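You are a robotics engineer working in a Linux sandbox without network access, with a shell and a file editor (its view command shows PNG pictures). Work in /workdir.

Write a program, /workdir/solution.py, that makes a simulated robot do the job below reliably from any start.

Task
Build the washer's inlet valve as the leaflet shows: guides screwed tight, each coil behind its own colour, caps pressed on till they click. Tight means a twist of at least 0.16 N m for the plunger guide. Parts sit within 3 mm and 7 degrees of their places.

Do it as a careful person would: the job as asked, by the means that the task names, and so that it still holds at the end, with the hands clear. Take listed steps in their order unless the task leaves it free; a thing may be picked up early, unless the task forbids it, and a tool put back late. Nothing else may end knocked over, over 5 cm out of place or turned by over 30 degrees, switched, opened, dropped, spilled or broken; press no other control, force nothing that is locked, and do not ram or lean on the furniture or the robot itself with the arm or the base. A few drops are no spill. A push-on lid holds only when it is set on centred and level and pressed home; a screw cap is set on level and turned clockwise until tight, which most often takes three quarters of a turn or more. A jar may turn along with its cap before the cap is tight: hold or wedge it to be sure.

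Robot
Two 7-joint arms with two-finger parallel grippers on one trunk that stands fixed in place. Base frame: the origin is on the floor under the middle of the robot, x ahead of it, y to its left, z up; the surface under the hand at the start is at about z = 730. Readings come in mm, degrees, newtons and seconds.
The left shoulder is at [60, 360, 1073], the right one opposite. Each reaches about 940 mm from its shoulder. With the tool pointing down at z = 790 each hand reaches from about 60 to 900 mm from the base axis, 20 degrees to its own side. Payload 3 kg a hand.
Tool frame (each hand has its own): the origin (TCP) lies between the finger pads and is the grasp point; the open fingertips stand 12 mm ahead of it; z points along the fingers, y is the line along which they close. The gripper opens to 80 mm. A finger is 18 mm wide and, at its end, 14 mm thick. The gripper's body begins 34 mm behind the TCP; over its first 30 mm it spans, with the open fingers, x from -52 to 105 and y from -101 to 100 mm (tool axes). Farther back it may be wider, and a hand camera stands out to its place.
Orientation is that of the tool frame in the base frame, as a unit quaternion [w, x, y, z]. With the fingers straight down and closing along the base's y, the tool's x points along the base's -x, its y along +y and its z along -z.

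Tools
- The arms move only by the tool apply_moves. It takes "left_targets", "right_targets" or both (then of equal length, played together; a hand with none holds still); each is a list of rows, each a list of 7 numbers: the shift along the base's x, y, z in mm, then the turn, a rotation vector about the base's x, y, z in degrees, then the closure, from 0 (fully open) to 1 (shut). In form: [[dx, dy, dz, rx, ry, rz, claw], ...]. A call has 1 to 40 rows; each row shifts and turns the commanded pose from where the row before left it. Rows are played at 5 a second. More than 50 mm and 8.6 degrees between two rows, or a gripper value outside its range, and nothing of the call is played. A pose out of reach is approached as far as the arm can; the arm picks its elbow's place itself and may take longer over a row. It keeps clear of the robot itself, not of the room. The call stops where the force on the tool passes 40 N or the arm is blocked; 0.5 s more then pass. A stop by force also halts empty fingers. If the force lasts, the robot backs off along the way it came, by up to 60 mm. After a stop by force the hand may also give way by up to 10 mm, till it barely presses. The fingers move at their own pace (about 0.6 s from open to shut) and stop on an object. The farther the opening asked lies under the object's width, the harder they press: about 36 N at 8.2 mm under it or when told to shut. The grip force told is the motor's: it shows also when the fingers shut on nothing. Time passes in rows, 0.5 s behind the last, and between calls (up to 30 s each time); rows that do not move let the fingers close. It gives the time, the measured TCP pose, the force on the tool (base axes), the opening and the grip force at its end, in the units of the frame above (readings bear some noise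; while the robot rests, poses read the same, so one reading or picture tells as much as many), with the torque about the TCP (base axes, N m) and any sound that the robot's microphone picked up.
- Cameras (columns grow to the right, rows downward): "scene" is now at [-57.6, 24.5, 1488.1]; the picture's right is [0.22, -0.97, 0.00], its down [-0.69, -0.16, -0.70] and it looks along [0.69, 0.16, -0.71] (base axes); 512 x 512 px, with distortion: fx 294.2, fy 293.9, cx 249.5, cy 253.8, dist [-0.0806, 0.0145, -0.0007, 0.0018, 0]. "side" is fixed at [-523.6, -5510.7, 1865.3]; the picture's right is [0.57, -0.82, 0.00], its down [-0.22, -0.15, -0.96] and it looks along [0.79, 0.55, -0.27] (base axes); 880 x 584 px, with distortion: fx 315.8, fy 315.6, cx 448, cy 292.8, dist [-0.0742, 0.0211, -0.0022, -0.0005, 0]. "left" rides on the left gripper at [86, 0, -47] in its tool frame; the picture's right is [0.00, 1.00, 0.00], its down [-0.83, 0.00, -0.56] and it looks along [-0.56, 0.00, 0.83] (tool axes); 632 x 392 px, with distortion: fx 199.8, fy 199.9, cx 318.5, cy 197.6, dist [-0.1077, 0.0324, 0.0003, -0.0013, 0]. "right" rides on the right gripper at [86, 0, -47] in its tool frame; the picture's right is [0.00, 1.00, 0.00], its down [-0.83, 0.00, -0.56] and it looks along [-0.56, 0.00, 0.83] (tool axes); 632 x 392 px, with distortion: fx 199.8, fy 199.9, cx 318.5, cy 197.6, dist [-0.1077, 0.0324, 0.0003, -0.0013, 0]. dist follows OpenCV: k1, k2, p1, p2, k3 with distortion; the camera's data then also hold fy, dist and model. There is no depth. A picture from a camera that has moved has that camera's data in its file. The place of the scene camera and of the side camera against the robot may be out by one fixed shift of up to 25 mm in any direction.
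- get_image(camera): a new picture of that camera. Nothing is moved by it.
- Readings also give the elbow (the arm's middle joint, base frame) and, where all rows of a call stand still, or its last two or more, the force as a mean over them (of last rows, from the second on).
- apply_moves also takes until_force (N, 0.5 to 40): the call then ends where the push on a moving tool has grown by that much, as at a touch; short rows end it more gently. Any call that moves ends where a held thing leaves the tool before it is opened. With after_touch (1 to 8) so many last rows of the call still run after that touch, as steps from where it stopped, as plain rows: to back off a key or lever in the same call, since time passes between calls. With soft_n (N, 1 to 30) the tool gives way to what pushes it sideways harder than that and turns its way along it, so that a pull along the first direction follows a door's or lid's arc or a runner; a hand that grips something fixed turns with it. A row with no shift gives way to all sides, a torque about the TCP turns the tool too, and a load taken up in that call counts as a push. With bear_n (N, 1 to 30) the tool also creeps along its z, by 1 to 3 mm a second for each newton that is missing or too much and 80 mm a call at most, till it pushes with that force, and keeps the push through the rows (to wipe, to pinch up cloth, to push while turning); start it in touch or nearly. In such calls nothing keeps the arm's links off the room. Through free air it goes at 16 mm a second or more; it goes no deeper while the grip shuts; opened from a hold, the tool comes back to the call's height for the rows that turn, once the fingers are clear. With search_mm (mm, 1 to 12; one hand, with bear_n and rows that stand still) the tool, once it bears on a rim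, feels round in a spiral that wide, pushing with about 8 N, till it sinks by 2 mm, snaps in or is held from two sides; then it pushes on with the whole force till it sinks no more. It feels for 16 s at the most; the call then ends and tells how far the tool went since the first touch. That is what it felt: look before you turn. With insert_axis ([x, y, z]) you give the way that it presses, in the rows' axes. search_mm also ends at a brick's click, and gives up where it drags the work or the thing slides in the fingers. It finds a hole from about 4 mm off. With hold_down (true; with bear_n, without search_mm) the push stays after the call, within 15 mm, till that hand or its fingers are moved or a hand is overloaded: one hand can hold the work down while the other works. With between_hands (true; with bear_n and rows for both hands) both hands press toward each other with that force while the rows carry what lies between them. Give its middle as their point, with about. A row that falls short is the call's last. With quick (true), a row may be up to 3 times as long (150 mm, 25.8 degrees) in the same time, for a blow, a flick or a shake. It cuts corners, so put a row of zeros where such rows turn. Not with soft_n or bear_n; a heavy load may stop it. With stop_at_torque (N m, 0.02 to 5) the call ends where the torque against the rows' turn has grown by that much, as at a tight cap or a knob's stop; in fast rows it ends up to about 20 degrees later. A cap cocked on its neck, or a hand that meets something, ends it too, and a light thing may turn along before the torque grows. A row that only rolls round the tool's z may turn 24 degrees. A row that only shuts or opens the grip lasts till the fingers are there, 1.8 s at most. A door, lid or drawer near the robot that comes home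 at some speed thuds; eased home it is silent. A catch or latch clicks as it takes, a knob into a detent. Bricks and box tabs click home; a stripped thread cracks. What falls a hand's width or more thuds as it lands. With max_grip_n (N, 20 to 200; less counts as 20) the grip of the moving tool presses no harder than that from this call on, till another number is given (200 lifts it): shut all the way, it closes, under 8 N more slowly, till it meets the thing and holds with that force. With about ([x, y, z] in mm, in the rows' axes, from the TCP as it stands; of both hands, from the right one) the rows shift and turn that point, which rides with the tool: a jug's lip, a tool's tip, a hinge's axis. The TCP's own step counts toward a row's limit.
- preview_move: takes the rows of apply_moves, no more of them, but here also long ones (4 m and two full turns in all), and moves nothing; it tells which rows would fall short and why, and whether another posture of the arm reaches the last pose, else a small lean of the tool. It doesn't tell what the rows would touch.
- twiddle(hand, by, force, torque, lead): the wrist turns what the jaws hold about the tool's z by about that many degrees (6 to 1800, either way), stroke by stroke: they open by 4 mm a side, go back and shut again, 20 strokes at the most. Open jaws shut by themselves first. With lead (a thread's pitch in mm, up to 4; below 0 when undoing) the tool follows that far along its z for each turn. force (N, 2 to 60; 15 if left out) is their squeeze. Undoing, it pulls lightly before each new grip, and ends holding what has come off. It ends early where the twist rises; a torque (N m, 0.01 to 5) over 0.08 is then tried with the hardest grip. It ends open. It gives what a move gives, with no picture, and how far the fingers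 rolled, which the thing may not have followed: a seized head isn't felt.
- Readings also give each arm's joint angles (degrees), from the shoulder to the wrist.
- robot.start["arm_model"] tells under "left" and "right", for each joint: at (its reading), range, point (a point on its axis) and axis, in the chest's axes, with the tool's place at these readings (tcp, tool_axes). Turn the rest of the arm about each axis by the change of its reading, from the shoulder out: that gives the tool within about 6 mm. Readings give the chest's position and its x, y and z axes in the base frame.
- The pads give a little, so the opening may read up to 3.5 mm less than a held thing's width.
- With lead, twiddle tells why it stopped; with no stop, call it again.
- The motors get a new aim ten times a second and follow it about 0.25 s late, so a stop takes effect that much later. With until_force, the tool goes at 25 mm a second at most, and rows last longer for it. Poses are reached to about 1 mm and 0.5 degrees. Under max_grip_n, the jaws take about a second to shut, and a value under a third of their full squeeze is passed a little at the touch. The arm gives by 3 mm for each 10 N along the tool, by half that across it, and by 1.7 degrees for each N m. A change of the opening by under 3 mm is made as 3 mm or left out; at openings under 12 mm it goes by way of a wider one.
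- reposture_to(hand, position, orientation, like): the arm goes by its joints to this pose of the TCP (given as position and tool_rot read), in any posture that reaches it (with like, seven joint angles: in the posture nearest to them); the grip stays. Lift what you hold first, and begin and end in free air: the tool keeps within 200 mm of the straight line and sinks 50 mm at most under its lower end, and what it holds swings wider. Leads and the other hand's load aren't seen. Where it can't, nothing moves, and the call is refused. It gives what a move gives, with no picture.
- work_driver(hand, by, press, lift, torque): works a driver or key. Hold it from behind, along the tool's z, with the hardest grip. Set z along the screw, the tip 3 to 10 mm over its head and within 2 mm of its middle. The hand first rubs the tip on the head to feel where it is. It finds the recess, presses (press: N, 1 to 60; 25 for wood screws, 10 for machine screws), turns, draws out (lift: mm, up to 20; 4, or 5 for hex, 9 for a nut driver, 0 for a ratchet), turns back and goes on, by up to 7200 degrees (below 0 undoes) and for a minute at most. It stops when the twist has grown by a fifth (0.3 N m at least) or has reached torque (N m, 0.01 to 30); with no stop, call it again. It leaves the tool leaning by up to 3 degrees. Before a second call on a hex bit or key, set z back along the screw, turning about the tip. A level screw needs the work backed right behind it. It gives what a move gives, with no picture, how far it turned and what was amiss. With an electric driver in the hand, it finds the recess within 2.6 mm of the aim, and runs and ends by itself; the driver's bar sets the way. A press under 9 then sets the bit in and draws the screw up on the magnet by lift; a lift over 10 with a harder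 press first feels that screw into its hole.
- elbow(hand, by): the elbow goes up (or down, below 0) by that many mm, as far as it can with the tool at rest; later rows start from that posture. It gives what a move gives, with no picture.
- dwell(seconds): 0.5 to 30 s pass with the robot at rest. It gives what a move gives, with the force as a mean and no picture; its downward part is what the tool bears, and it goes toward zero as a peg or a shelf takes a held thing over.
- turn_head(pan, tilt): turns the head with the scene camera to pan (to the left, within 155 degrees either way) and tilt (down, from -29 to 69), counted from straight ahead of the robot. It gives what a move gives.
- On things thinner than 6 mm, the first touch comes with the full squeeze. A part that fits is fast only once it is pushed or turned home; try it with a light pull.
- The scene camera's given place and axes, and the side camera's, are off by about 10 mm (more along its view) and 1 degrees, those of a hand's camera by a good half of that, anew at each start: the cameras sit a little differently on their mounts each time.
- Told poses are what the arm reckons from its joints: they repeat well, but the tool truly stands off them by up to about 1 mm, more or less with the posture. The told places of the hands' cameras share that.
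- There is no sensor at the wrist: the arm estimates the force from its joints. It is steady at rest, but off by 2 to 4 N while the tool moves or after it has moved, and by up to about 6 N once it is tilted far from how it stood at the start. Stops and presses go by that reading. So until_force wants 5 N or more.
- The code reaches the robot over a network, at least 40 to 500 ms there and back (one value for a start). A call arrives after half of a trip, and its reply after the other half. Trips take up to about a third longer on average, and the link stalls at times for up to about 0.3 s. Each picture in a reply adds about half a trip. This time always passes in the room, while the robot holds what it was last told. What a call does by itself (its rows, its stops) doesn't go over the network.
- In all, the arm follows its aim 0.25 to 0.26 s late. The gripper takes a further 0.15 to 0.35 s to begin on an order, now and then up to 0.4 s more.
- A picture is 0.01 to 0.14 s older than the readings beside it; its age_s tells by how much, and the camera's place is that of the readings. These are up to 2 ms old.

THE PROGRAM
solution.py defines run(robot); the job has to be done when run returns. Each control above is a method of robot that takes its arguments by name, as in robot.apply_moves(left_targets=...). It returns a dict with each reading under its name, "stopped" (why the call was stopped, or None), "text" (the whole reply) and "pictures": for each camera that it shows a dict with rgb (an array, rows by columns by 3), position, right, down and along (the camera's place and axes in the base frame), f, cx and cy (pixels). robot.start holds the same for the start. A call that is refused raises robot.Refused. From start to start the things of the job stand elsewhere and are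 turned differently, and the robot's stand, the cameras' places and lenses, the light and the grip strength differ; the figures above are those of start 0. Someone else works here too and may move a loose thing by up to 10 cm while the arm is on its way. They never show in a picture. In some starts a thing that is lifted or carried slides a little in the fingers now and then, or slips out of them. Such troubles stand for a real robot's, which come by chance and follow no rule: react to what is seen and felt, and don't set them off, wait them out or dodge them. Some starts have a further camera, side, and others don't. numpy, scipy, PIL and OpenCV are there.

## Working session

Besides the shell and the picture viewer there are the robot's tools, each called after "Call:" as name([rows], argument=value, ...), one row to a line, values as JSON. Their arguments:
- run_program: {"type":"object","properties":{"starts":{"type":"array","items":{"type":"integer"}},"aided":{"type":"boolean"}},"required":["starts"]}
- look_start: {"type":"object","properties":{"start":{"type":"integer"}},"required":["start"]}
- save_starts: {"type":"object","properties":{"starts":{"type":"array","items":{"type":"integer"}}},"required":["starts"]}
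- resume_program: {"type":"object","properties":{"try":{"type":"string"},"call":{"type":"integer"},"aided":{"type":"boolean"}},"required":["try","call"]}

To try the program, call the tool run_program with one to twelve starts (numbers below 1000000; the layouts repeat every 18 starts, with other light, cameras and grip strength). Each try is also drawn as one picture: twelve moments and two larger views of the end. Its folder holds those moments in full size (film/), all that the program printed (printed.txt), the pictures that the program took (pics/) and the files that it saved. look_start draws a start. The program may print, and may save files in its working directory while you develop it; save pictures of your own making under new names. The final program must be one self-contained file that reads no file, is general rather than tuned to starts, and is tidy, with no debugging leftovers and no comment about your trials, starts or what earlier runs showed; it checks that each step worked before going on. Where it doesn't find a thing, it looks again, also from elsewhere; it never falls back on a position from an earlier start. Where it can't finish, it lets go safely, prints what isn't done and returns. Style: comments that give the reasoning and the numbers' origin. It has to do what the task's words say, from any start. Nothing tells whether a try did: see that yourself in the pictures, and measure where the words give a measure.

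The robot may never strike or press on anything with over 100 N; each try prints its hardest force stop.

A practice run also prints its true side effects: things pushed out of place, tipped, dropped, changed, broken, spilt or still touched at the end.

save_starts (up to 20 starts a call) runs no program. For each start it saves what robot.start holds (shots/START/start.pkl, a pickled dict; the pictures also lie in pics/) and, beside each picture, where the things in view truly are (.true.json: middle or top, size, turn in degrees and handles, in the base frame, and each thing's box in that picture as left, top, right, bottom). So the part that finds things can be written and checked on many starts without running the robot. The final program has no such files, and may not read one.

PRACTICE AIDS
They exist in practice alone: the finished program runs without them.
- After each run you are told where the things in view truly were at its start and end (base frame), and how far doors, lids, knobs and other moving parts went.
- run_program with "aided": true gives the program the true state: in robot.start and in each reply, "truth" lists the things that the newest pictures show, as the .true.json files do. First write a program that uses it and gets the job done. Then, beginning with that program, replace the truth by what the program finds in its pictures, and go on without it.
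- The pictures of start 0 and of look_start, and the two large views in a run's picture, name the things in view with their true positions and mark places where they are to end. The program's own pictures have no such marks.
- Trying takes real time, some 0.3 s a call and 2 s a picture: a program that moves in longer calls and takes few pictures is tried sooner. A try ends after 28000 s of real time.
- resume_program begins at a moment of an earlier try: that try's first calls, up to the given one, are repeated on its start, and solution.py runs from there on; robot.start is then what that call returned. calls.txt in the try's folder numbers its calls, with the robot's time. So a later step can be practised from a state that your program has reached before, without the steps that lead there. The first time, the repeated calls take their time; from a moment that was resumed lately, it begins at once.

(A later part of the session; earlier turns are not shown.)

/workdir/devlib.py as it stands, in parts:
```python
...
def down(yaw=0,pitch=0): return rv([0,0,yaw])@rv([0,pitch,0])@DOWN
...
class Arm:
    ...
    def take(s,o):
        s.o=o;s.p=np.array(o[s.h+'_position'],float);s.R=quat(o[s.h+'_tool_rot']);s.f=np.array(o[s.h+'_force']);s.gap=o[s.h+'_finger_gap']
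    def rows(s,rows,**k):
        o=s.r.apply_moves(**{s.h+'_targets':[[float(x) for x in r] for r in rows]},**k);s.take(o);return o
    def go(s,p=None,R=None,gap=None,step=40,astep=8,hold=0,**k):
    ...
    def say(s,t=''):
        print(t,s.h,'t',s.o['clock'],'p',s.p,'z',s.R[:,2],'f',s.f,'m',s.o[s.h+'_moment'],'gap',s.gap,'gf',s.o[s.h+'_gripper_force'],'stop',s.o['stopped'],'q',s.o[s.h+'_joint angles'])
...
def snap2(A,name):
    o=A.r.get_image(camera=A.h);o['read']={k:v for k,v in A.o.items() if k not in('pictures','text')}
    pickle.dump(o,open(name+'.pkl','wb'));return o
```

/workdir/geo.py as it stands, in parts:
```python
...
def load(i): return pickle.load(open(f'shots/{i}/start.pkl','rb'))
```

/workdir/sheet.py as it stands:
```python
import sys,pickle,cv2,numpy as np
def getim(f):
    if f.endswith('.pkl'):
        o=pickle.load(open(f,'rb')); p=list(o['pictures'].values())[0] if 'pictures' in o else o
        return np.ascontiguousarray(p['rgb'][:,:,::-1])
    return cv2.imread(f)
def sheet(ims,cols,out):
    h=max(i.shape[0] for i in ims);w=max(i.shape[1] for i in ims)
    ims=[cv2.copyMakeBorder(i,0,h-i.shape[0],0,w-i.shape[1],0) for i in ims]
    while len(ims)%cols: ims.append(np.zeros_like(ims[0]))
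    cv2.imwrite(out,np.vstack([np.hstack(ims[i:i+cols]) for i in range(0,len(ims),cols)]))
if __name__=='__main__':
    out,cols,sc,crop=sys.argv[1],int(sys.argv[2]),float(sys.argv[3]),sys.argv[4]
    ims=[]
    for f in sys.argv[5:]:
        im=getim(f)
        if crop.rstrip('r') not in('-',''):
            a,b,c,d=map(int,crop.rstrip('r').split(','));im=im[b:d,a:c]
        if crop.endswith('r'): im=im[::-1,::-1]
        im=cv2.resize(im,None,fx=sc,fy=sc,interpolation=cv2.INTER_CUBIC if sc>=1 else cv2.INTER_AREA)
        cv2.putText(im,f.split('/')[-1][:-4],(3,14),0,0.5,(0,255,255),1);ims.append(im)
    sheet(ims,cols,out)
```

Call:
run_program(starts=[16], aided=true)

```text
start 16: the program ran to its end; ended at 158 s after 77 calls; force stops 2, the hardest at 40 N; side effects: none; picture: runs/006_start16/film.png
truly, at the start (base frame, mm): diaphragm middle [370.0, 306.0, 751.0], turned 86.0 degrees; plunger middle [498.0, 359.0, 758.0], turned 75.0 degrees; red coil middle [600.0, -251.0, 753.0], turned -83.0 degrees; diaphragm middle [442.0, 8.0, 751.0], turned 169.0 degrees; plunger middle [339.0, -106.0, 748.0], turned 131.0 degrees; blue coil middle [413.0, -140.0, 753.0], turned -90.0 degrees; diaphragm middle [427.0, 348.0, 751.0], turned 53.0 degrees; plunger middle [667.0, -55.0, 758.0], turned 27.0 degrees; yellow coil middle [588.0, -150.0, 753.0], turned -90.0 degrees; inlet filter middle [371.0, 66.0, 762.0], turned -167.0 degrees; plunger guide middle [590.0, 200.0, 771.0], turned -90.0 degrees; coil cap middle [495.0, -130.0, 746.0], turned -90.0 degrees; plunger guide middle [605.0, 280.0, 771.0], turned -90.0 degrees; coil cap middle [490.0, -207.0, 746.0], turned -10.0 degrees; plunger guide middle [500.0, 268.0, 760.0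], turned -143.0 degrees; coil cap middle [495.0, -254.0, 746.0], turned -90.0 degrees
truly, at the end (base frame, mm): diaphragm middle [370.0, 306.0, 751.0], turned 86.0 degrees; plunger middle [498.0, 359.0, 758.0], turned 75.0 degrees; red coil middle [600.0, -251.0, 753.0], turned -83.0 degrees; diaphragm middle [442.0, 8.0, 751.0], turned 169.0 degrees; plunger middle [339.0, -106.0, 748.0], turned 131.0 degrees; blue coil middle [413.0, -140.0, 753.0], turned -90.0 degrees; diaphragm middle [427.0, 348.0, 751.0], turned 53.0 degrees; plunger middle [667.0, -55.0, 758.0], turned 27.0 degrees; yellow coil middle [588.0, -150.0, 753.0], turned -90.0 degrees; inlet filter middle [371.0, 66.0, 762.0], turned -167.0 degrees; plunger guide middle [590.0, 200.0, 771.0], turned -90.0 degrees; coil cap middle [495.0, -130.0, 746.0], turned -90.0 degrees; plunger guide middle [605.0, 280.0, 771.0], turned -90.0 degrees; coil cap middle [490.0, -207.0, 746.0], turned -10.0 degrees; plunger guide middle [480.0, 294.0, 760.0], turned 127.0 degrees; coil cap middle [495.0, -254.0, 746.0], turned -90.0 degrees
ne q [4.0, 30.1, 23.2, 139.1, -42.1, 17.2, 65.0]
plate left t 122.6 p [534.6  75.3 760.5] z [-0. -0. -1.] f [-1.4 -0.7  2.7] m [0.13, -0.03, 0.25] gap 0.0 gf 15.5 stop stopped in row 26 (left hand): the force on the tool changed by as much as was asked; the commanded pose now lies on the row's line, as far along as the tool got q [1.5, 38.0, 26.4, 122.1, -35.7, 27.7, 55.8]
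 left t 123.8 p [534.6  75.1 760.5] z [-0. -0. -1.] f [-1.3 -0.9  2.6] m [0.13, 0.0, 0.27] gap 0.0 gf 15.8 stop None q [1.5, 38.0, 26.5, 122.1, -35.7, 27.7, 55.7]
block left t 130.7 p [590.2  61.5 782.4] z [-0.  0. -1.] f [-1.   0.2  2.2] m [-0.02, -0.02, 0.14] gap 0.0 gf 15.5 stop stopped in row 19 (left hand): the force on the tool changed by as much as was asked; the commanded pose now lies on the row's line, as far along as the tool got q [1.2, 41.3, 28.1, 111.3, -32.3, 35.4, 50.2]
 left t 131.9 p [590.2  61.2 782.4] z [-0.  0. -1.] f [-1.2 -0.3  2.1] m [-0.01, -0.01, 0.13] gap 0.0 gf 16.3 stop None q [1.2, 41.3, 28.1, 111.3, -32.3, 35.4, 50.2]
rim left t 137.9 p [604.6  93.3 791.5] z [ 0.  0. -1.] f [-1.4 -0.3  1.1] m [0.01, -0.1, 0.25] gap 10.0 gf 0.2 stop stopped in row 15 (left hand): the force on the tool passed its limit at 40 N (the readings are from after the stop); the commanded pose is now the measured one q [-1.6, 39.5, 27.5, 112.4, -30.4, 35.4, 46.1]
 left t 139.1 p [604.7  93.4 791.7] z [ 0.  0. -1.] f [-1.6 -0.2  1.1] m [0.01, -0.08, 0.25] gap 0.0 gf 0.1 stop None q [-1.6, 39.4, 27.5, 112.4, -30.4, 35.4, 46.1]
inlet left t 145.3 p [532.   43.  794.3] z [ 0.  0. -1.] f [-1.9  0.1  2.8] m [-0.04, -0.07, 0.33] gap 0.0 gf 0.0 stop stopped in row 14 (left hand): the force on the tool changed by as much as was asked; the commanded pose now lies on the row's line, as far along as the tool got q [4.4, 34.6, 27.8, 120.8, -30.4, 31.5, 54.3]
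 left t 146.6 p [532.1  42.9 794.3] z [ 0.  0. -1.] f [-1.6 -0.1  2.6] m [-0.02, -0.04, 0.33] gap 0.0 gf 0.0 stop None q [4.5, 34.6, 27.8, 120.8, -30.4, 31.5, 54.3]
rack left t 155.7 p [458.3 179.4 764.4] z [ 0.  0. -1.] f [0.2 0.4 2.5] m [0.02, 0.21, 0.28] gap 0.0 gf 0.0 stop stopped in row 25 (left hand): the force on the tool changed by as much as was asked; the commanded pose now lies on the row's line, as far along as the tool got q [-3.3, 25.0, 20.7, 144.7, -36.5, 14.5, 51.5]
 left t 156.9 p [458.4 179.4 764.4] z [ 0.  0. -1.] f [ 0.6 -0.2  1.1] m [0.03, 0.19, 0.25] gap 0.0 gf 0.1 stop None q [-3.3, 25.0, 20.7, 144.7, -36.5, 14.5, 51.5]
```

```bash
cd /workdir; sed -e 's/stopped in row [0-9]* (left hand): //; s/the force on the tool changed by.* got/TOUCH/; s/(the readings.*one//' runs/006_start16/printed.txt | head -20
```

```text
[520.1 560.9 900.7] (array([435.2, 561.2, 947.1]), array([ 84.9 ,   0.21, -46.4 ]), array([ 0.56,  0.  , -0.83]))
[519.8 560.2 900.3] (array([435.2, 560.3, 946.7]), array([ 84.51,   0.1 , -46.57]), array([ 0.56,  0.  , -0.83]))
[519.8 560.2 900.3] (array([435.2, 560.3, 946.7]), array([ 84.51,   0.1 , -46.57]), array([ 0.56,  0.  , -0.83]))
[499.2 500.4 860.5] (array([457.8, 426.1, 907.7]), array([ 85.18,  -0.95, -46.97]), array([ 0.28,  0.49, -0.83]))
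[499.3 500.4 860.6] (array([457.8, 426.1, 907.7]), array([ 85.31,  -1.05, -46.72]), array([ 0.28,  0.48, -0.83]))
[499.3 500.4 860.6] (array([457.8, 426.2, 907.7]), array([ 85.22,  -1.  , -46.72]), array([ 0.28,  0.48, -0.83]))
yaw0 pitch0 left t 24.6 p [620.2 560.5 742.5] z [ 0. -0. -1.] f [-0.2  2.   1.2] m [-0.26, 0.06, 0.21] gap 20.0 gf 0.1 stop TOUCH q [-14.0, 40.4, -5.1, 114.3, 7.8, 25.5, -25.1]
yaw0 pitch-20 left t 33.2 p [621.1 560.5 745. ] z [ 0.34 -0.   -0.94] f [-0.8  0.5  2.3] m [-0.1, 0.02, 0.36] gap 20.0 gf 0.1 stop TOUCH q [-30.2, 40.7, 12.6, 123.6, 23.1, -2.2, -44.8]
yaw0 pitch-30 left t 41.2 p [620.6 560.2 745.1] z [ 0.5   0.   -0.87] f [-0.8  0.7  4.3] m [-0.06, 0.03, 0.18] gap 20.0 gf 0.1 stop TOUCH q [-48.5, 47.3, 30.9, 126.3, 24.0, -17.6, -56.4]
yaw0 pitch-45 left t 47.9 p [621.1 560.1 772.2] z [ 0.71 -0.   -0.71] f [-0.3 -0.1  3.2] m [0.07, 0.14, 0.21] gap 20.0 gf 0.1 stop None q [-64.3, 55.6, 41.2, 131.5, 1.8, -32.9, -50.0]
yaw0 pitch-60 left t 51.5 p [618.9 560.6 846.6] z [ 0.78 -0.03 -0.62] f [-1.7  0.7  4. ] m [-0.34, 0.05, 0.1] gap 20.0 gf 0.0 stop None q [-76.0, 51.5, 52.1, 137.8, -0.7, -32.5, -50.4]
yaw180 pitch0 left t 67.9 p [620.1 559.6 742.3] z [ 0.  0. -1.] f [0.2 1.2 3.6] m [-0.05, 0.12, 0.17] gap 20.0 gf 0.1 stop TOUCH q [-41.6, 43.2, 20.5, 113.0, -29.7, 28.8, -179.6]
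yaw180 pitch30 left t 76.3 p [620.1 560.3 745.1] z [ 0.5  -0.   -0.87] f [-1.5  0.4  4.4] m [-0.11, 0.17, 0.15] gap 20.2 gf 0.6 stop the force on the tool passed its limit at 40 N  q [-38.2, 44.5, 10.9, 126.0, -27.1, -17.4, -184.6]
yaw180 pitch45 left t 83.2 p [621.4 561.  769.8] z [ 0.7  -0.   -0.71] f [-3.3  0.5  2.8] m [-0.24, -0.13, 0.15] gap 20.0 gf 0.0 stop None q [-54.5, 50.7, 28.2, 130.5, -13.1, -33.3, -209.2]
yaw180 pitch60 left t 87.0 p [621.6 561.7 846.3] z [ 0.77 -0.02 -0.64] f [-0.9 -0.1  5.3] m [-0.02, 0.19, 0.15] gap 20.0 gf 0.1 stop None q [-64.9, 43.5, 38.0, 136.5, -15.3, -32.7, -209.0]
yaw180 pitch75 left t 90.3 p [624.  564.8 843.8] z [ 0.78 -0.03 -0.62] f [ 0.1 -0.1  3.7] m [-0.12, 0.2, 0.16] gap 20.0 gf 0.1 stop None q [-66.5, 45.7, 38.7, 135.5, -17.9, -33.0, -208.6]
yaw180 pitch85 left t 93.3 p [625.5 567.5 843.5] z [ 0.79 -0.05 -0.61] f [-1.3  0.8  4.6] m [-0.25, 0.16, 0.18] gap 20.0 gf 0.2 stop None q [-68.3, 47.2, 39.5, 134.7, -20.8, -32.6, -208.3]
board left t 112.9 p [440.6  99.8 752.6] z [ 0.  0. -1.] f [-0.7  2.1  3.1] m [-0.07, 0.04, 0.16] gap 0.0 gf 15.5 stop TOUCH q [4.0, 30.1, 23.2, 139.0, -42.1, 17.2, 65.0]
 left t 114.2 p [440.6  99.8 752.6] z [ 0.  0. -1.] f [-0.7  2.2  3.2] m [-0.1, 0.1, 0.18] gap 0.0 gf 15.6 stop None q [4.0, 30.1, 23.2, 139.1, -42.1, 17.2, 65.0]
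plate left t 122.6 p [534.6  75.3 760.5] z [-0. -0. -1.] f [-1.4 -0.7  2.7] m [0.13, -0.03, 0.25] gap 0.0 gf 15.5 stop TOUCH q [1.5, 38.0, 26.4, 122.1, -35.7, 27.7, 55.8]
```

```bash
cd /workdir; cat > body.py <<'EOF'
def run(robot):
    L=Arm(robot,'left');R=Arm(robot,'right')
    R.go([450,-350,1000])
    L.go([620,540,900],down(),gap=20,hold=3)
    P=[640,540]
    for yaw,pitches in ((90,(-20,-30,-35,-45,-55)),(-90,(45,60,70,80,90))):
        L.go([*P,880],down());L.go([*P,880],down(yaw))
        for pt in pitches:
            Q=down(yaw,pt)
            L.go([*P,860],Q)
            o=robot.preview_move(left_targets=[[0,0,-120,0,0,0,L.claw]])
            if pt in(-55,90): print({k:v for k,v in o.items() if k!='truth'})
            L.go([*P,730],Q,until_force=6,step=3);L.say(f'yaw{yaw} pitch{pt}')
            L.go([*P,860],Q)
    L.go([*P,900],down(-90));L.go(R=down(0))
    o=robot.preview_move(left_targets=[[0,-100,0,0,0,0,L.claw],[400,0,0,0,0,0,L.claw],[-400,0,0,0,-80,0,L.claw]]);print({k:v for k,v in o.items() if k!='truth'})
    o=robot.preview_move(left_targets=[[0,0,0,0,0,150,L.claw]]);print({k:v for k,v in o.items() if k!='truth'})
    o=robot.preview_move(left_targets=[[0,0,0,0,0,-200,L.claw]]);print({k:v for k,v in o.items() if k!='truth'})
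    o=robot.preview_move(left_targets=[[-170,-800,50,0,0,0,L.claw]]);print({k:v for k,v in o.items() if k!='truth'})
EOF
cat devlib.py body.py > solution.py; cat > pr.sh <<'EOF'
#!/bin/bash
sed -e 's/stopped in row [0-9]* ([a-z]* hand): //; s/the force on the tool changed by.* got/TOUCH/; s/(the readings.*one//' $1/printed.txt
EOF
chmod +x pr.sh
```

```text
(no output)
```

Call:
run_program(starts=[16], aided=true)

```text
start 16: the program ran to its end; ended at 136 s after 53 calls; force stops 1, the hardest at 42 N; side effects: none; picture: runs/007_start16/film.png
truly, at the start (base frame, mm): diaphragm middle [370.0, 306.0, 751.0], turned 86.0 degrees; plunger middle [498.0, 359.0, 758.0], turned 75.0 degrees; red coil middle [600.0, -251.0, 753.0], turned -83.0 degrees; diaphragm middle [442.0, 8.0, 751.0], turned 169.0 degrees; plunger middle [339.0, -106.0, 748.0], turned 131.0 degrees; blue coil middle [413.0, -140.0, 753.0], turned -90.0 degrees; diaphragm middle [427.0, 348.0, 751.0], turned 53.0 degrees; plunger middle [667.0, -55.0, 758.0], turned 27.0 degrees; yellow coil middle [588.0, -150.0, 753.0], turned -90.0 degrees; inlet filter middle [371.0, 66.0, 762.0], turned -167.0 degrees; plunger guide middle [590.0, 200.0, 771.0], turned -90.0 degrees; coil cap middle [495.0, -130.0, 746.0], turned -90.0 degrees; plunger guide middle [605.0, 280.0, 771.0], turned -90.0 degrees; coil cap middle [490.0, -207.0, 746.0], turned -10.0 degrees; plunger guide middle [500.0, 268.0, 760.0], turned -143.0 degrees; coil cap middle [495.0, -254.0, 746.0], turned -90.0 degrees
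truly, at the end (base frame, mm): diaphragm middle [370.0, 306.0, 751.0], turned 86.0 degrees; plunger middle [498.0, 359.0, 758.0], turned 75.0 degrees; red coil middle [600.0, -251.0, 753.0], turned -83.0 degrees; diaphragm middle [442.0, 8.0, 751.0], turned 169.0 degrees; plunger middle [339.0, -106.0, 748.0], turned 131.0 degrees; blue coil middle [413.0, -140.0, 753.0], turned -90.0 degrees; diaphragm middle [427.0, 348.0, 751.0], turned 53.0 degrees; plunger middle [667.0, -55.0, 758.0], turned 27.0 degrees; yellow coil middle [588.0, -150.0, 753.0], turned -90.0 degrees; inlet filter middle [371.0, 66.0, 762.0], turned -167.0 degrees; plunger guide middle [590.0, 200.0, 771.0], turned -90.0 degrees; coil cap middle [495.0, -130.0, 746.0], turned -90.0 degrees; plunger guide middle [587.0, 277.0, 771.0], turned -90.0 degrees; coil cap middle [490.0, -207.0, 746.0], turned -10.0 degrees; plunger guide middle [520.0, 241.0, 760.0], turned -53.0 degrees; coil cap middle [495.0, -254.0, 746.0], turned -90.0 degrees
0]
yaw-90 pitch60 left t 97.1 p [640.3 540.4 752.4] z [-0.    0.87 -0.5 ] f [-0.2  0.5 -0.3] m [-0.01, -0.05, 0.46] gap 20.0 gf 0.0 stop stopped in row 39 (left hand): the force on the tool changed by as much as was asked; the commanded pose now lies on the row's line, as far along as the tool got q [12.4, 49.3, -18.6, 106.4, -67.0, 51.4, -34.0]
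yaw-90 pitch70 left t 107.5 p [640.  540.  763.4] z [ 0.    0.94 -0.35] f [-0.3  1.1 -1.2] m [-0.1, 0.04, 0.37] gap 20.0 gf 0.1 stop stopped in row 34 (left hand): the force on the tool changed by as much as was asked; the commanded pose now lies on the row's line, as far along as the tool got q [16.1, 51.8, -19.7, 104.7, -69.6, 59.9, -30.6]
yaw-90 pitch80 left t 117.3 p [640.1 540.1 773.5] z [-0.    0.98 -0.18] f [0.3 0.4 0. ] m [-0.05, -0.15, 0.4] gap 20.0 gf 0.1 stop stopped in row 32 (left hand): the force on the tool passed its limit at 42 N (the readings are from after the stop); the commanded pose is now the measured one q [19.4, 55.5, -20.9, 102.2, -71.1, 68.6, -28.3]
{'stopped': None, 'text': 'every row is in reach', 'every row is in reach': '', 'pictures': {}}
yaw-90 pitch90 left t 126.7 p [642.4 539.7 784.1] z [0. 1. 0.] f [ 0.  -0.2 -2.6] m [0.02, 0.04, 0.42] gap 20.0 gf 0.0 stop stopped in row 29 (left hand): the arm was blocked (hand on something outside); the commanded pose is now the measured one q [22.4, 60.0, -22.5, 98.9, -72.1, 76.9, -26.2]
{'stopped': None, 'text': 'left hand would fall short: row 2, 3 (row 2: the arm is stretched; short by 177.0 mm and 0.0 degrees; another posture of the arm reaches the last pose)', 'left hand would fall short': 'row 2, 3 (row 2: the arm is stretched; short by 177.0 mm and 0.0 degrees; another posture of the arm reaches the last pose)', 'pictures': {}}
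{'stopped': None, 'text': 'every row is in reach', 'every row is in reach': '', 'pictures': {}}
{'stopped': None, 'text': 'every row is in reach', 'every row is in reach': '', 'pictures': {}}
{'stopped': None, 'text': 'left hand would fall short: row 1 (row 1: the arm would meet the other arm; short by 53.0 mm and 0.0 degrees; no clear posture reaches the last pose from here; it does with the tool turned by [-11.0, 11.0, 0.0] degrees about the base axes)', 'left hand would fall short': 'row 1 (row 1: the arm would meet the other arm; short by 53.0 mm and 0.0 degrees; no clear posture reaches the last pose from here; it does with the tool turned by [-11.0, 11.0, 0.0] degrees about the base axes)', 'pictures': {}}
```

```bash
cd /workdir; ./pr.sh runs/007_start16 | head -12
```

```text
yaw90 pitch-20 left t 22.7 p [639.9 539.8 744.7] z [ 0.    0.34 -0.94] f [-0.9  1.8  2.4] m [-0.35, 0.06, 0.29] gap 20.0 gf 0.1 stop TOUCH q [15.4, 46.7, -29.0, 114.5, 1.7, 20.8, 83.5]
yaw90 pitch-30 left t 34.4 p [640.3 540.5 745.3] z [ 0.    0.5  -0.87] f [-1.2 -0.8 -1. ] m [0.04, 0.07, 0.52] gap 20.0 gf 0.0 stop TOUCH q [24.4, 51.1, -36.9, 114.6, -5.7, 20.3, 94.2]
yaw90 pitch-35 left t 46.0 p [640.5 540.1 745.6] z [ 0.    0.57 -0.82] f [0.5 1.  0.1] m [-0.17, 0.16, 0.39] gap 20.0 gf 0.1 stop TOUCH q [29.3, 54.2, -40.9, 114.3, -7.6, 20.9, 99.1]
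yaw90 pitch-45 left t 57.0 p [640.1 540.7 761.9] z [ 0.    0.7  -0.71] f [-0.2 -0.6 -1.3] m [-0.03, 0.03, 0.35] gap 20.0 gf 0.1 stop TOUCH q [40.5, 61.2, -50.2, 115.1, -4.2, 22.8, 101.4]
{'stopped': None, 'text': 'every row is in reach', 'every row is in reach': '', 'pictures': {}}
yaw90 pitch-55 left t 66.4 p [640.  540.6 780.3] z [-0.    0.82 -0.57] f [ 0.3 -0.7  0. ] m [-0.01, 0.04, 0.55] gap 20.0 gf 0.0 stop TOUCH q [51.0, 71.9, -58.4, 114.7, 3.2, 27.0, 101.1]
yaw-90 pitch45 left t 85.4 p [640.4 540.2 745.1] z [-0.    0.71 -0.71] f [-0.4 -0.2  0. ] m [0.0, 0.09, 0.46] gap 20.0 gf 0.1 stop TOUCH q [6.3, 45.7, -16.7, 108.9, -60.0, 38.9, -43.0]
yaw-90 pitch60 left t 97.1 p [640.3 540.4 752.4] z [-0.    0.87 -0.5 ] f [-0.2  0.5 -0.3] m [-0.01, -0.05, 0.46] gap 20.0 gf 0.0 stop TOUCH q [12.4, 49.3, -18.6, 106.4, -67.0, 51.4, -34.0]
yaw-90 pitch70 left t 107.5 p [640.  540.  763.4] z [ 0.    0.94 -0.35] f [-0.3  1.1 -1.2] m [-0.1, 0.04, 0.37] gap 20.0 gf 0.1 stop TOUCH q [16.1, 51.8, -19.7, 104.7, -69.6, 59.9, -30.6]
yaw-90 pitch80 left t 117.3 p [640.1 540.1 773.5] z [-0.    0.98 -0.18] f [0.3 0.4 0. ] m [-0.05, -0.15, 0.4] gap 20.0 gf 0.1 stop the force on the tool passed its limit at 42 N  q [19.4, 55.5, -20.9, 102.2, -71.1, 68.6, -28.3]
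{'stopped': None, 'text': 'every row is in reach', 'every row is in reach': '', 'pictures': {}}
yaw-90 pitch90 left t 126.7 p [642.4 539.7 784.1] z [0. 1. 0.] f [ 0.  -0.2 -2.6] m [0.02, 0.04, 0.42] gap 20.0 gf 0.0 stop the arm was blocked (hand on something outside); the commanded pose is now the measured one q [22.4, 60.0, -22.5, 98.9, -72.1, 76.9, -26.2]
```

```bash
cd /workdir; cat > body.py <<'EOF'
def run(robot):
    L=Arm(robot,'left');R=Arm(robot,'right')
    R.go([400,-450,1000])
    B=np.array([590,30.])
    def tr(o,name,near):
        c=[t for t in o['truth'] if name in t['name']];t=min(c,key=lambda t:np.linalg.norm(np.array(t['centre'][:2])-near[:2]));return t['name'],t['centre'],t['yaw'],t['tilt']
    def fine(A,p,Q):
        A.go(p,Q,hold=1)
    def pick(A,xy,z,gap,name,yaw=0,grip=25):
        A.go([*A.p[:2],880]);A.go([*xy,880],down(yaw),gap=gap);A.go([*xy,z+30],down(yaw));A.go([*xy,z],down(yaw),step=10,hold=1);A.say('at')
        A.go(gap=0,max_grip_n=grip,hold=2);A.say('grip')
        A.go([*xy,z+60],down(yaw),step=15);snap2(A,'in_'+name)
    def place(A,xy,z,name,gap,yaw=0,above=20):
        A.go([*A.p[:2],880]);A.go([*xy,880],down(yaw));A.go([*xy,z+above],down(yaw),step=20,hold=1);A.say('over');snap2(A,'over_'+name)
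        o=A.go([*xy,z-6],down(yaw),until_force=6,step=1.5);A.say('touch');print([(k,v) for k,v in o.items() if 'sound' in k or 'hear' in k])
        o=snap2(A,'set_'+name);print(tr(o,name[:3],xy))
    def leave(A,xy,name,gap):
        A.go(gap=gap,hold=2);A.go(A.p+[0,0,50],step=15);o=snap2(A,'left_'+name);print(tr(o,name[:3],xy))
    S=B+[0,64]
    pick(L,(370,306),762,40,'dia');place(L,S,792,'dia',30);leave(L,S,'dia',30)
    pick(L,(498,359),774,40,'plu');place(L,S,808,'plu',30,above=28);leave(L,S,'plu',30)
    pick(L,(605,280),794,40,'gui',grip=200);place(L,S,824,'gui',30,above=48)
    for k in range(8):
        o=L.rows([[0,0,0,0,0,-10,1]]*3+[[0,0,0,0,0,0,1]]*2,bear_n=6,stop_at_torque=0.25) if k<5 else L.rows([[0,0,0,0,0,0,1]])
        L.say(f'turn{k}')
        if o['stopped'] or k==4: print(o['text']);break
    o=snap2(L,'turned');print(tr(o,'guide',S))
    L.go(gap=30,hold=2);L.go(R=down(0));L.say()
    for k in range(2):
        o=robot.twiddle(hand='left',by=720,force=30,torque=0.25,lead=2);L.take(o);L.say('tw');print([l for l in o['text'].split('\n') if not l.startswith(('left_','right_','chest'))])
        o=snap2(L,f'tw{k}');print(tr(o,'guide',S))
    L.claw=1-30/80
    leave(L,S,'gui',30)
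EOF
cat devlib.py body.py > solution.py
```

```text
(no output)
```

Call:
run_program(starts=[16], aided=true)

```text
start 16: the program ran to its end; ended at 160 s after 61 calls; force stops 0; side effects: none; picture: runs/008_start16/film.png
truly, at the start (base frame, mm): diaphragm middle [370.0, 306.0, 751.0], turned 86.0 degrees; plunger middle [498.0, 359.0, 758.0], turned 75.0 degrees; red coil middle [600.0, -251.0, 753.0], turned -83.0 degrees; diaphragm middle [442.0, 8.0, 751.0], turned 169.0 degrees; plunger middle [339.0, -106.0, 748.0], turned 131.0 degrees; blue coil middle [413.0, -140.0, 753.0], turned -90.0 degrees; diaphragm middle [427.0, 348.0, 751.0], turned 53.0 degrees; plunger middle [667.0, -55.0, 758.0], turned 27.0 degrees; yellow coil middle [588.0, -150.0, 753.0], turned -90.0 degrees; inlet filter middle [371.0, 66.0, 762.0], turned -167.0 degrees; plunger guide middle [590.0, 200.0, 771.0], turned -90.0 degrees; coil cap middle [495.0, -130.0, 746.0], turned -90.0 degrees; plunger guide middle [605.0, 280.0, 771.0], turned -90.0 degrees; coil cap middle [490.0, -207.0, 746.0], turned -10.0 degrees; plunger guide middle [500.0, 268.0, 760.0], turned -143.0 degrees; coil cap middle [495.0, -254.0, 746.0], turned -90.0 degrees
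truly, at the end (base frame, mm): red coil middle [600.0, -251.0, 753.0], turned -83.0 degrees; diaphragm middle [442.0, 8.0, 751.0], turned 169.0 degrees; plunger middle [339.0, -106.0, 748.0], turned 131.0 degrees; blue coil middle [412.0, -140.0, 753.0], turned -90.0 degrees; diaphragm middle [427.0, 348.0, 751.0], turned 53.0 degrees; plunger middle [667.0, -55.0, 758.0], turned 27.0 degrees; yellow coil middle [587.0, -150.0, 753.0], turned -90.0 degrees; inlet filter middle [371.0, 66.0, 762.0], turned -167.0 degrees; plunger guide middle [590.0, 200.0, 771.0], turned -90.0 degrees; coil cap middle [495.0, -130.0, 746.0], turned -90.0 degrees; plunger guide middle [591.0, 94.0, 801.0], turned -83.0 degrees; coil cap middle [490.0, -207.0, 746.0], turned -10.0 degrees; plunger guide middle [520.0, 241.0, 760.0], turned -53.0 degrees; coil cap middle [495.0, -254.0, 746.0], turned -90.0 degrees; valve body middle [565.0, 30.0, 761.0], turned -90.0 degrees; valve kit board middle [520.0, 30.0, 741.0], turned -90.0 degrees
7 829.8] z [-0.  0. -1.] f [-0.4  1.4  3.5] m [0.15, 0.01, 0.18] gap 17.0 gf 19.9 stop None q [1.4, 31.6, 25.0, 117.0, -22.3, 36.0, -18.6]
turn2 left t 78.0 p [591.4  95.8 829.7] z [ 0.  0. -1.] f [-1.1  5.7  6.1] m [-0.05, 0.03, 0.21] gap 17.0 gf 20.7 stop None q [-3.6, 33.2, 30.1, 116.5, -27.3, 37.2, -45.2]
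turn3 left t 80.5 p [592.2  95.6 829.5] z [ 0.  0. -1.] f [4.4 3.7 6.8] m [0.07, 0.27, 0.36] gap 17.0 gf 19.9 stop None q [-8.5, 35.1, 35.2, 116.0, -32.4, 38.5, -72.2]
turn4 left t 82.3 p [592.9  94.9 829.3] z [ 0.  0. -1.] f [4.9 2.1 7.7] m [-0.15, 0.02, 0.24] gap 17.0 gf 19.6 stop None q [-13.0, 37.5, 40.1, 115.4, -37.4, 40.3, -99.0]
clock: 82.3
left_position: [592.9, 94.9, 829.3]
left_tool_rot: [0.0, 0.965, 0.26, 0.002]
left_force: [4.9, 2.1, 7.7]
left_mean force: [5.03, 1.79, 7.35]
left_moment: [-0.15, 0.02, 0.24]
left_finger_gap: 17.0
left_gripper_force: 19.6
left_joint angles: [-13.0, 37.5, 40.1, 115.4, -37.4, 40.3, -99.0]
left_elbow: [308.0, 363.0, 1284.9]
right_position: [400.0, -449.9, 1000.4]
right_tool_rot: [0.0, 0.0, 1.0, 0.0]
right_force: [0.6, 0.9, -0.1]
right_mean force: [0.64, 0.84, -0.07]
right_moment: [-0.12, 0.07, 0.04]
right_finger_gap: 80.0
right_gripper_force: 0.0
right_joint angles: [11.0, -32.8, -26.9, 158.7, -18.0, 52.6, -0.9]
right_elbow: [-40.0, -418.0, 1377.9]
left joints allow a turn about the tool's z of: [120.0, -280.0]
chest position: [-0.0, 0.0, 1073.0]
chest axes: [[1.0, 0.0, 0.0], [0.0, 1.0, 0.0], [0.0, 0.0, 1.0]]
head pan, tilt: [1.0, 55.2]
('plunger guide', [591.0, 94.0, 806.0], 120.0, 0)
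 left t 89.5 p [589.3  94.6 826.9] z [ 0. -0. -1.] f [-1.6  0.7  2.4] m [-0.01, -0.12, 0.19] gap 30.0 gf 0.2 stop None q [14.4, 29.5, 12.0, 117.9, -10.3, 33.3, 33.6]
tw left t 130.6 p [591.   94.4 823.1] z [-0. -0. -1.] f [-2.5  1.4  1.3] m [-0.06, -0.2, 0.07] gap 27.8 gf 0.0 stop None q [-12.5, 38.0, 39.4, 115.5, -37.3, 39.7, -129.9]
['clock: 130.6', 'head pan, tilt: [1.0, 55.2]', 'fingers rolled: 720.0', 'strokes: 5']
('plunger guide', [591.0, 94.0, 802.0], 121.0, 0)
tw left t 156.1 p [590.4  94.3 822.1] z [-0.01 -0.   -1.  ] f [0.5 1.1 0.8] m [-0.07, 0.13, 0.4] gap 27.7 gf 0.0 stop the twist at the wrist rose to the torque asked for q [-8.7, 36.3, 35.5, 115.7, -33.2, 38.5, -113.8]
['clock: 156.1', 'head pan, tilt: [1.0, 55.2]', 'fingers rolled: 205.0', 'strokes: 3', 'stopped: the twist at the wrist rose to the torque asked for']
('plunger guide', [591.0, 94.0, 801.0], -83.0, 0)
('plunger guide', [591.0, 94.0, 801.0], -83.0, 0)
```

```bash
cd /workdir; ./pr.sh runs/008_start16 | sed 's/ q \[.*//' | head -26
```

```text
at left t 9.0 p [370.4 306.1 761.8] z [ 0.  0. -1.] f [-3.8 -0.4  2.6] m [0.09, -0.12, 0.2] gap 40.0 gf 0.1 stop None
grip left t 10.7 p [370.4 306.1 761.8] z [ 0.  0. -1.] f [-3.6 -0.6  2.6] m [0.12, -0.1, 0.21] gap 16.1 gf 19.6 stop None
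over left t 19.7 p [589.2  93.  810.6] z [ 0. -0. -1.] f [-0.4  0.5  1.4] m [0.0, 0.03, 0.1] gap 16.1 gf 20.3 stop None
touch left t 23.3 p [590.5  94.2 798.1] z [ 0.01 -0.   -1.  ] f [3.2 0.4 0.5] m [-0.15, 0.01, 0.17] gap 16.1 gf 19.9 stop TOUCH
[]
('diaphragm', [590.0, 94.0, 787.0], 86.0, 0)
('diaphragm', [591.0, 94.0, 781.0], 86.0, 0)
at left t 33.8 p [497.7 359.  774.1] z [-0.  0. -1.] f [-2.3  0.7  1. ] m [-0.1, -0.15, 0.33] gap 40.0 gf 0.1 stop None
grip left t 35.6 p [497.7 359.1 773.6] z [ 0.  0. -1.] f [-0.9  0.1  1.5] m [0.04, -0.04, 0.27] gap 9.4 gf 20.0 stop None
over left t 42.8 p [589.8  94.9 835.2] z [-0. -0. -1.] f [-4.1 -0.1  1.1] m [-0.02, -0.3, 0.12] gap 9.4 gf 19.8 stop None
touch left t 47.3 p [590.5  94.8 814.6] z [-0. -0. -1.] f [ 1.6 -1.3  3.1] m [0.17, 0.34, 0.15] gap 9.4 gf 19.3 stop TOUCH
[]
('plunger', [591.0, 95.0, 799.0], 75.0, 1)
('plunger', [591.0, 95.0, 799.0], 75.0, 0)
at left t 57.0 p [605.4 280.4 793.7] z [ 0.01 -0.01 -1.  ] f [-1.5 -0.1  1.6] m [-0.02, 0.05, 0.09] gap 40.3 gf 0.1 stop None
grip left t 58.8 p [605.4 280.3 793.8] z [ 0.01 -0.   -1.  ] f [-1.4  0.   1.6] m [-0.03, 0.08, 0.09] gap 17.0 gf 20.2 stop None
over left t 64.9 p [589.4  94.5 871.3] z [-0. -0. -1.] f [-1.9 -1.4  2. ] m [0.35, -0.09, 0.18] gap 17.0 gf 20.0 stop None
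touch left t 71.9 p [589.5  93.9 830.1] z [-0. -0. -1.] f [-2.8 -0.7  0.8] m [0.21, 0.12, 0.28] gap 17.0 gf 19.7 stop TOUCH
[]
('plunger guide', [591.0, 94.0, 807.0], -90.0, 0)
turn0 left t 74.5 p [589.7  94.7 829.9] z [-0.  0. -1.] f [-2.4  3.1  5.2] m [0.08, 0.08, 0.16] gap 17.0 gf 19.7 stop None
turn1 left t 76.2 p [590.5  95.7 829.8] z [-0.  0. -1.] f [-0.4  1.4  3.5] m [0.15, 0.01, 0.18] gap 17.0 gf 19.9 stop None
turn2 left t 78.0 p [591.4  95.8 829.7] z [ 0.  0. -1.] f [-1.1  5.7  6.1] m [-0.05, 0.03, 0.21] gap 17.0 gf 20.7 stop None
turn3 left t 80.5 p [592.2  95.6 829.5] z [ 0.  0. -1.] f [4.4 3.7 6.8] m [0.07, 0.27, 0.36] gap 17.0 gf 19.9 stop None
turn4 left t 82.3 p [592.9  94.9 829.3] z [ 0.  0. -1.] f [4.9 2.1 7.7] m [-0.15, 0.02, 0.24] gap 17.0 gf 19.6 stop None
clock: 82.3
```

```bash
cd /workdir; R=runs/008_start16; python3 sheet.py tmp/a.png 6 2.6 258,150,378,350r $R/{in_dia,over_dia,set_dia,left_dia,in_plu,over_plu,set_plu,left_plu,in_gui,over_gui,set_gui,turned,tw0,tw1,left_gui}.pkl; python3 -c "
import pickle
o=pickle.load(open('$R/left_gui.pkl','rb'))
for t in o['truth']:
    if 'valve' in t['name']: print(t)
"
```

```text
(no output)
```

View /workdir/tmp/a.png

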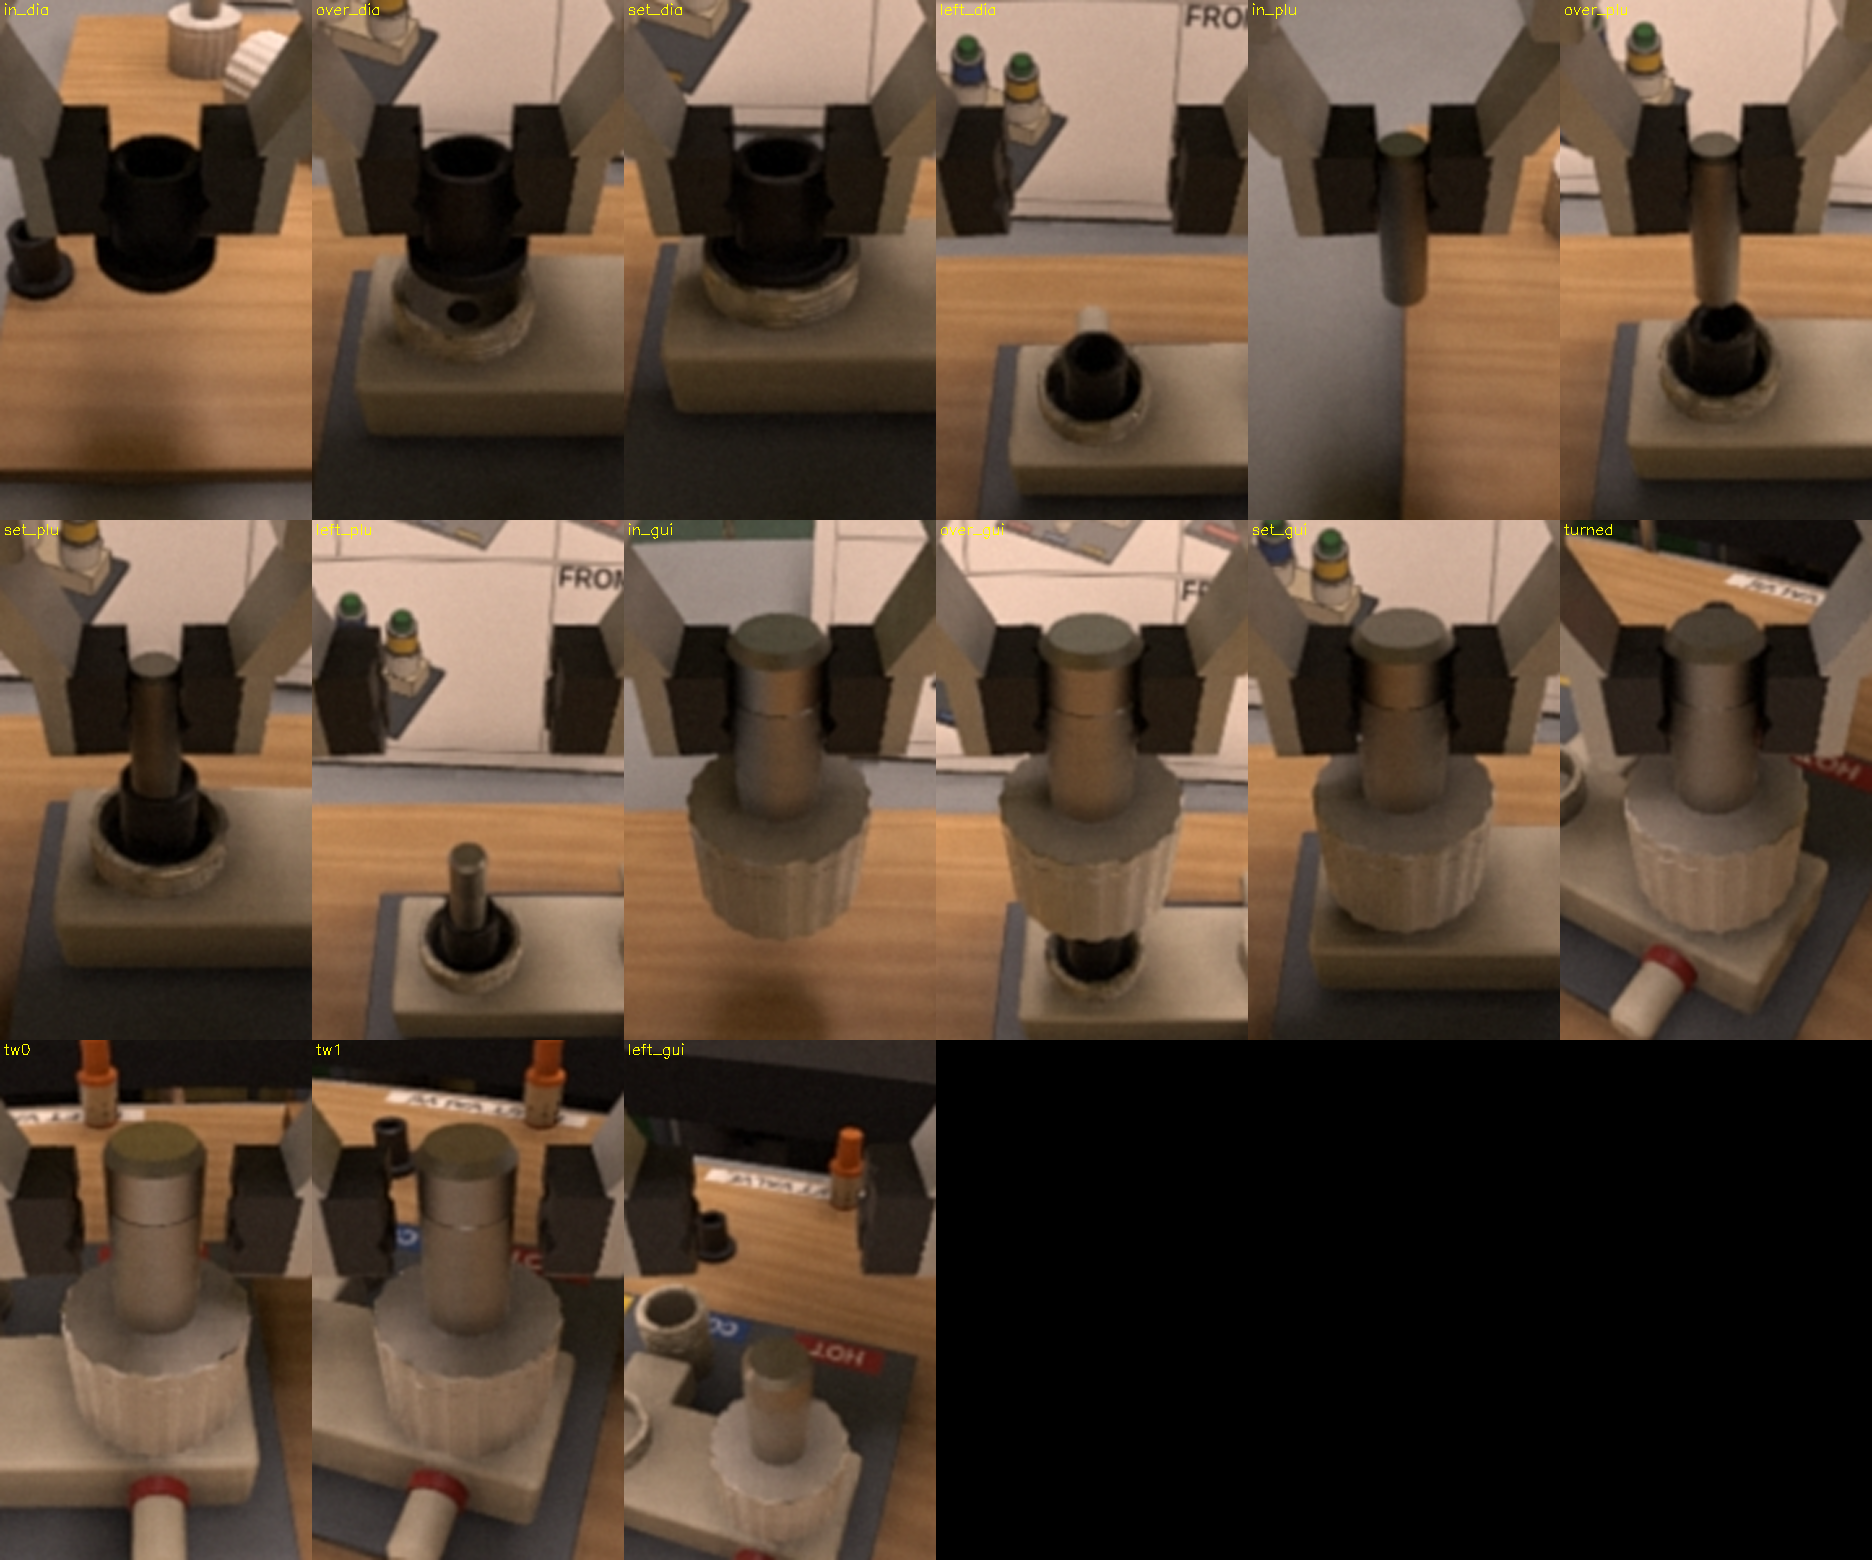

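```bash
cd /workdir; tail -3 runs/008_start16/calls.txt; cat >> devlib.py <<'EOF'
def tr(o,name,near):
    c=[t for t in o['truth'] if name in t['name']]
    if not c: return None
    t=min(c,key=lambda t:np.linalg.norm(np.array(t['centre'][:2])-near[:2]));return t['name'],t['centre'],t['yaw'],t['tilt']
def extra(o): return [l for l in o['text'].split('\n') if not l.startswith(('left_','right_','chest','clock','head','left joints','right joints'))]
def pick(A,xy,z,gap,name,yaw=0,grip=200):
    A.go([*A.p[:2],890]);A.go([*xy,890],down(yaw),gap=gap);A.go([*xy,z+30],down(yaw));A.go([*xy,z],down(yaw),step=10,hold=1)
    A.go(gap=0,max_grip_n=grip,hold=2);A.say('grip')
    A.go([*xy,z+60],down(yaw),step=15);snap2(A,'in_'+name)
def place(A,xy,z,name,yaw=0,above=20,f=8):
    A.go([*A.p[:2],890]);A.go([*xy,890],down(yaw));A.go([*xy,z+above+5],down(yaw),step=20,hold=1);A.go([*xy,z+above],down(yaw),step=20,hold=1);A.say('over');snap2(A,'over_'+name)
    o=A.go([*xy,z-6],down(yaw),until_force=f,step=1.5);A.say('touch');print(extra(o))
    o=snap2(A,'set_'+name);print(tr(o,name[:3],xy))
def leave(A,xy,name,gap):
    A.go(gap=gap,hold=2);A.go(A.p+[0,0,50],step=15);o=snap2(A,'left_'+name);print(tr(o,name[:3],xy))
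EOF
cat > body.py <<'EOF'
def run(robot):
    L=Arm(robot,'left');R=Arm(robot,'right');L.claw=1-30/80
    B=np.array([590.5,30.]);S=B+[0,64]
    L.go([*S,872],down(60));L.go(R=down(0));L.go([*S,822],down(0),step=10,hold=1);L.go(gap=0,hold=3);snap2(L,'a');
    for k in range(10):
        o=L.rows([[0,0,0,0,0,-3,1]]+[[0,0,0,0,0,0,1]]*2);print(k,o['left_moment'],np.degrees(np.arctan2(L.R[1,0],L.R[0,0])).round(1),tr(o,'guide',S),extra(o))
    L.go(gap=30,hold=3);print(L.o['left_moment'],tr(L.o,'guide',S));L.go([*S,890]);L.go([500,400,950],down())
    pick(R,(597.5,-251),762,56,'coil',yaw=7);place(R,S,822,'coil',above=40);leave(R,S,'coil',56)
    pick(R,(495,-130),755,44,'cap');place(R,S,840,'cap',above=16);
    for k in range(3):
        o=R.rows([[0,0,0,0,0,0,1]]*8,bear_n=10+8*k);R.say();print(extra(o),tr(o,'cap',S))
    leave(R,S,'cap',44)
    I=B+[-58,0]
    pick(R,(371,66),782,34,'fil');place(R,I,792,'fil',above=40)
    for k in range(3):
        o=R.rows([[0,0,0,0,0,0,1]]*8,bear_n=10+8*k);R.say();print(extra(o),tr(o,'fil',S))
    leave(R,I,'fil',34)
EOF
cat devlib.py body.py > solution.py
```

```text
59 158.0 s apply_moves
60 159.5 s apply_moves
61 159.9 s get_image
```

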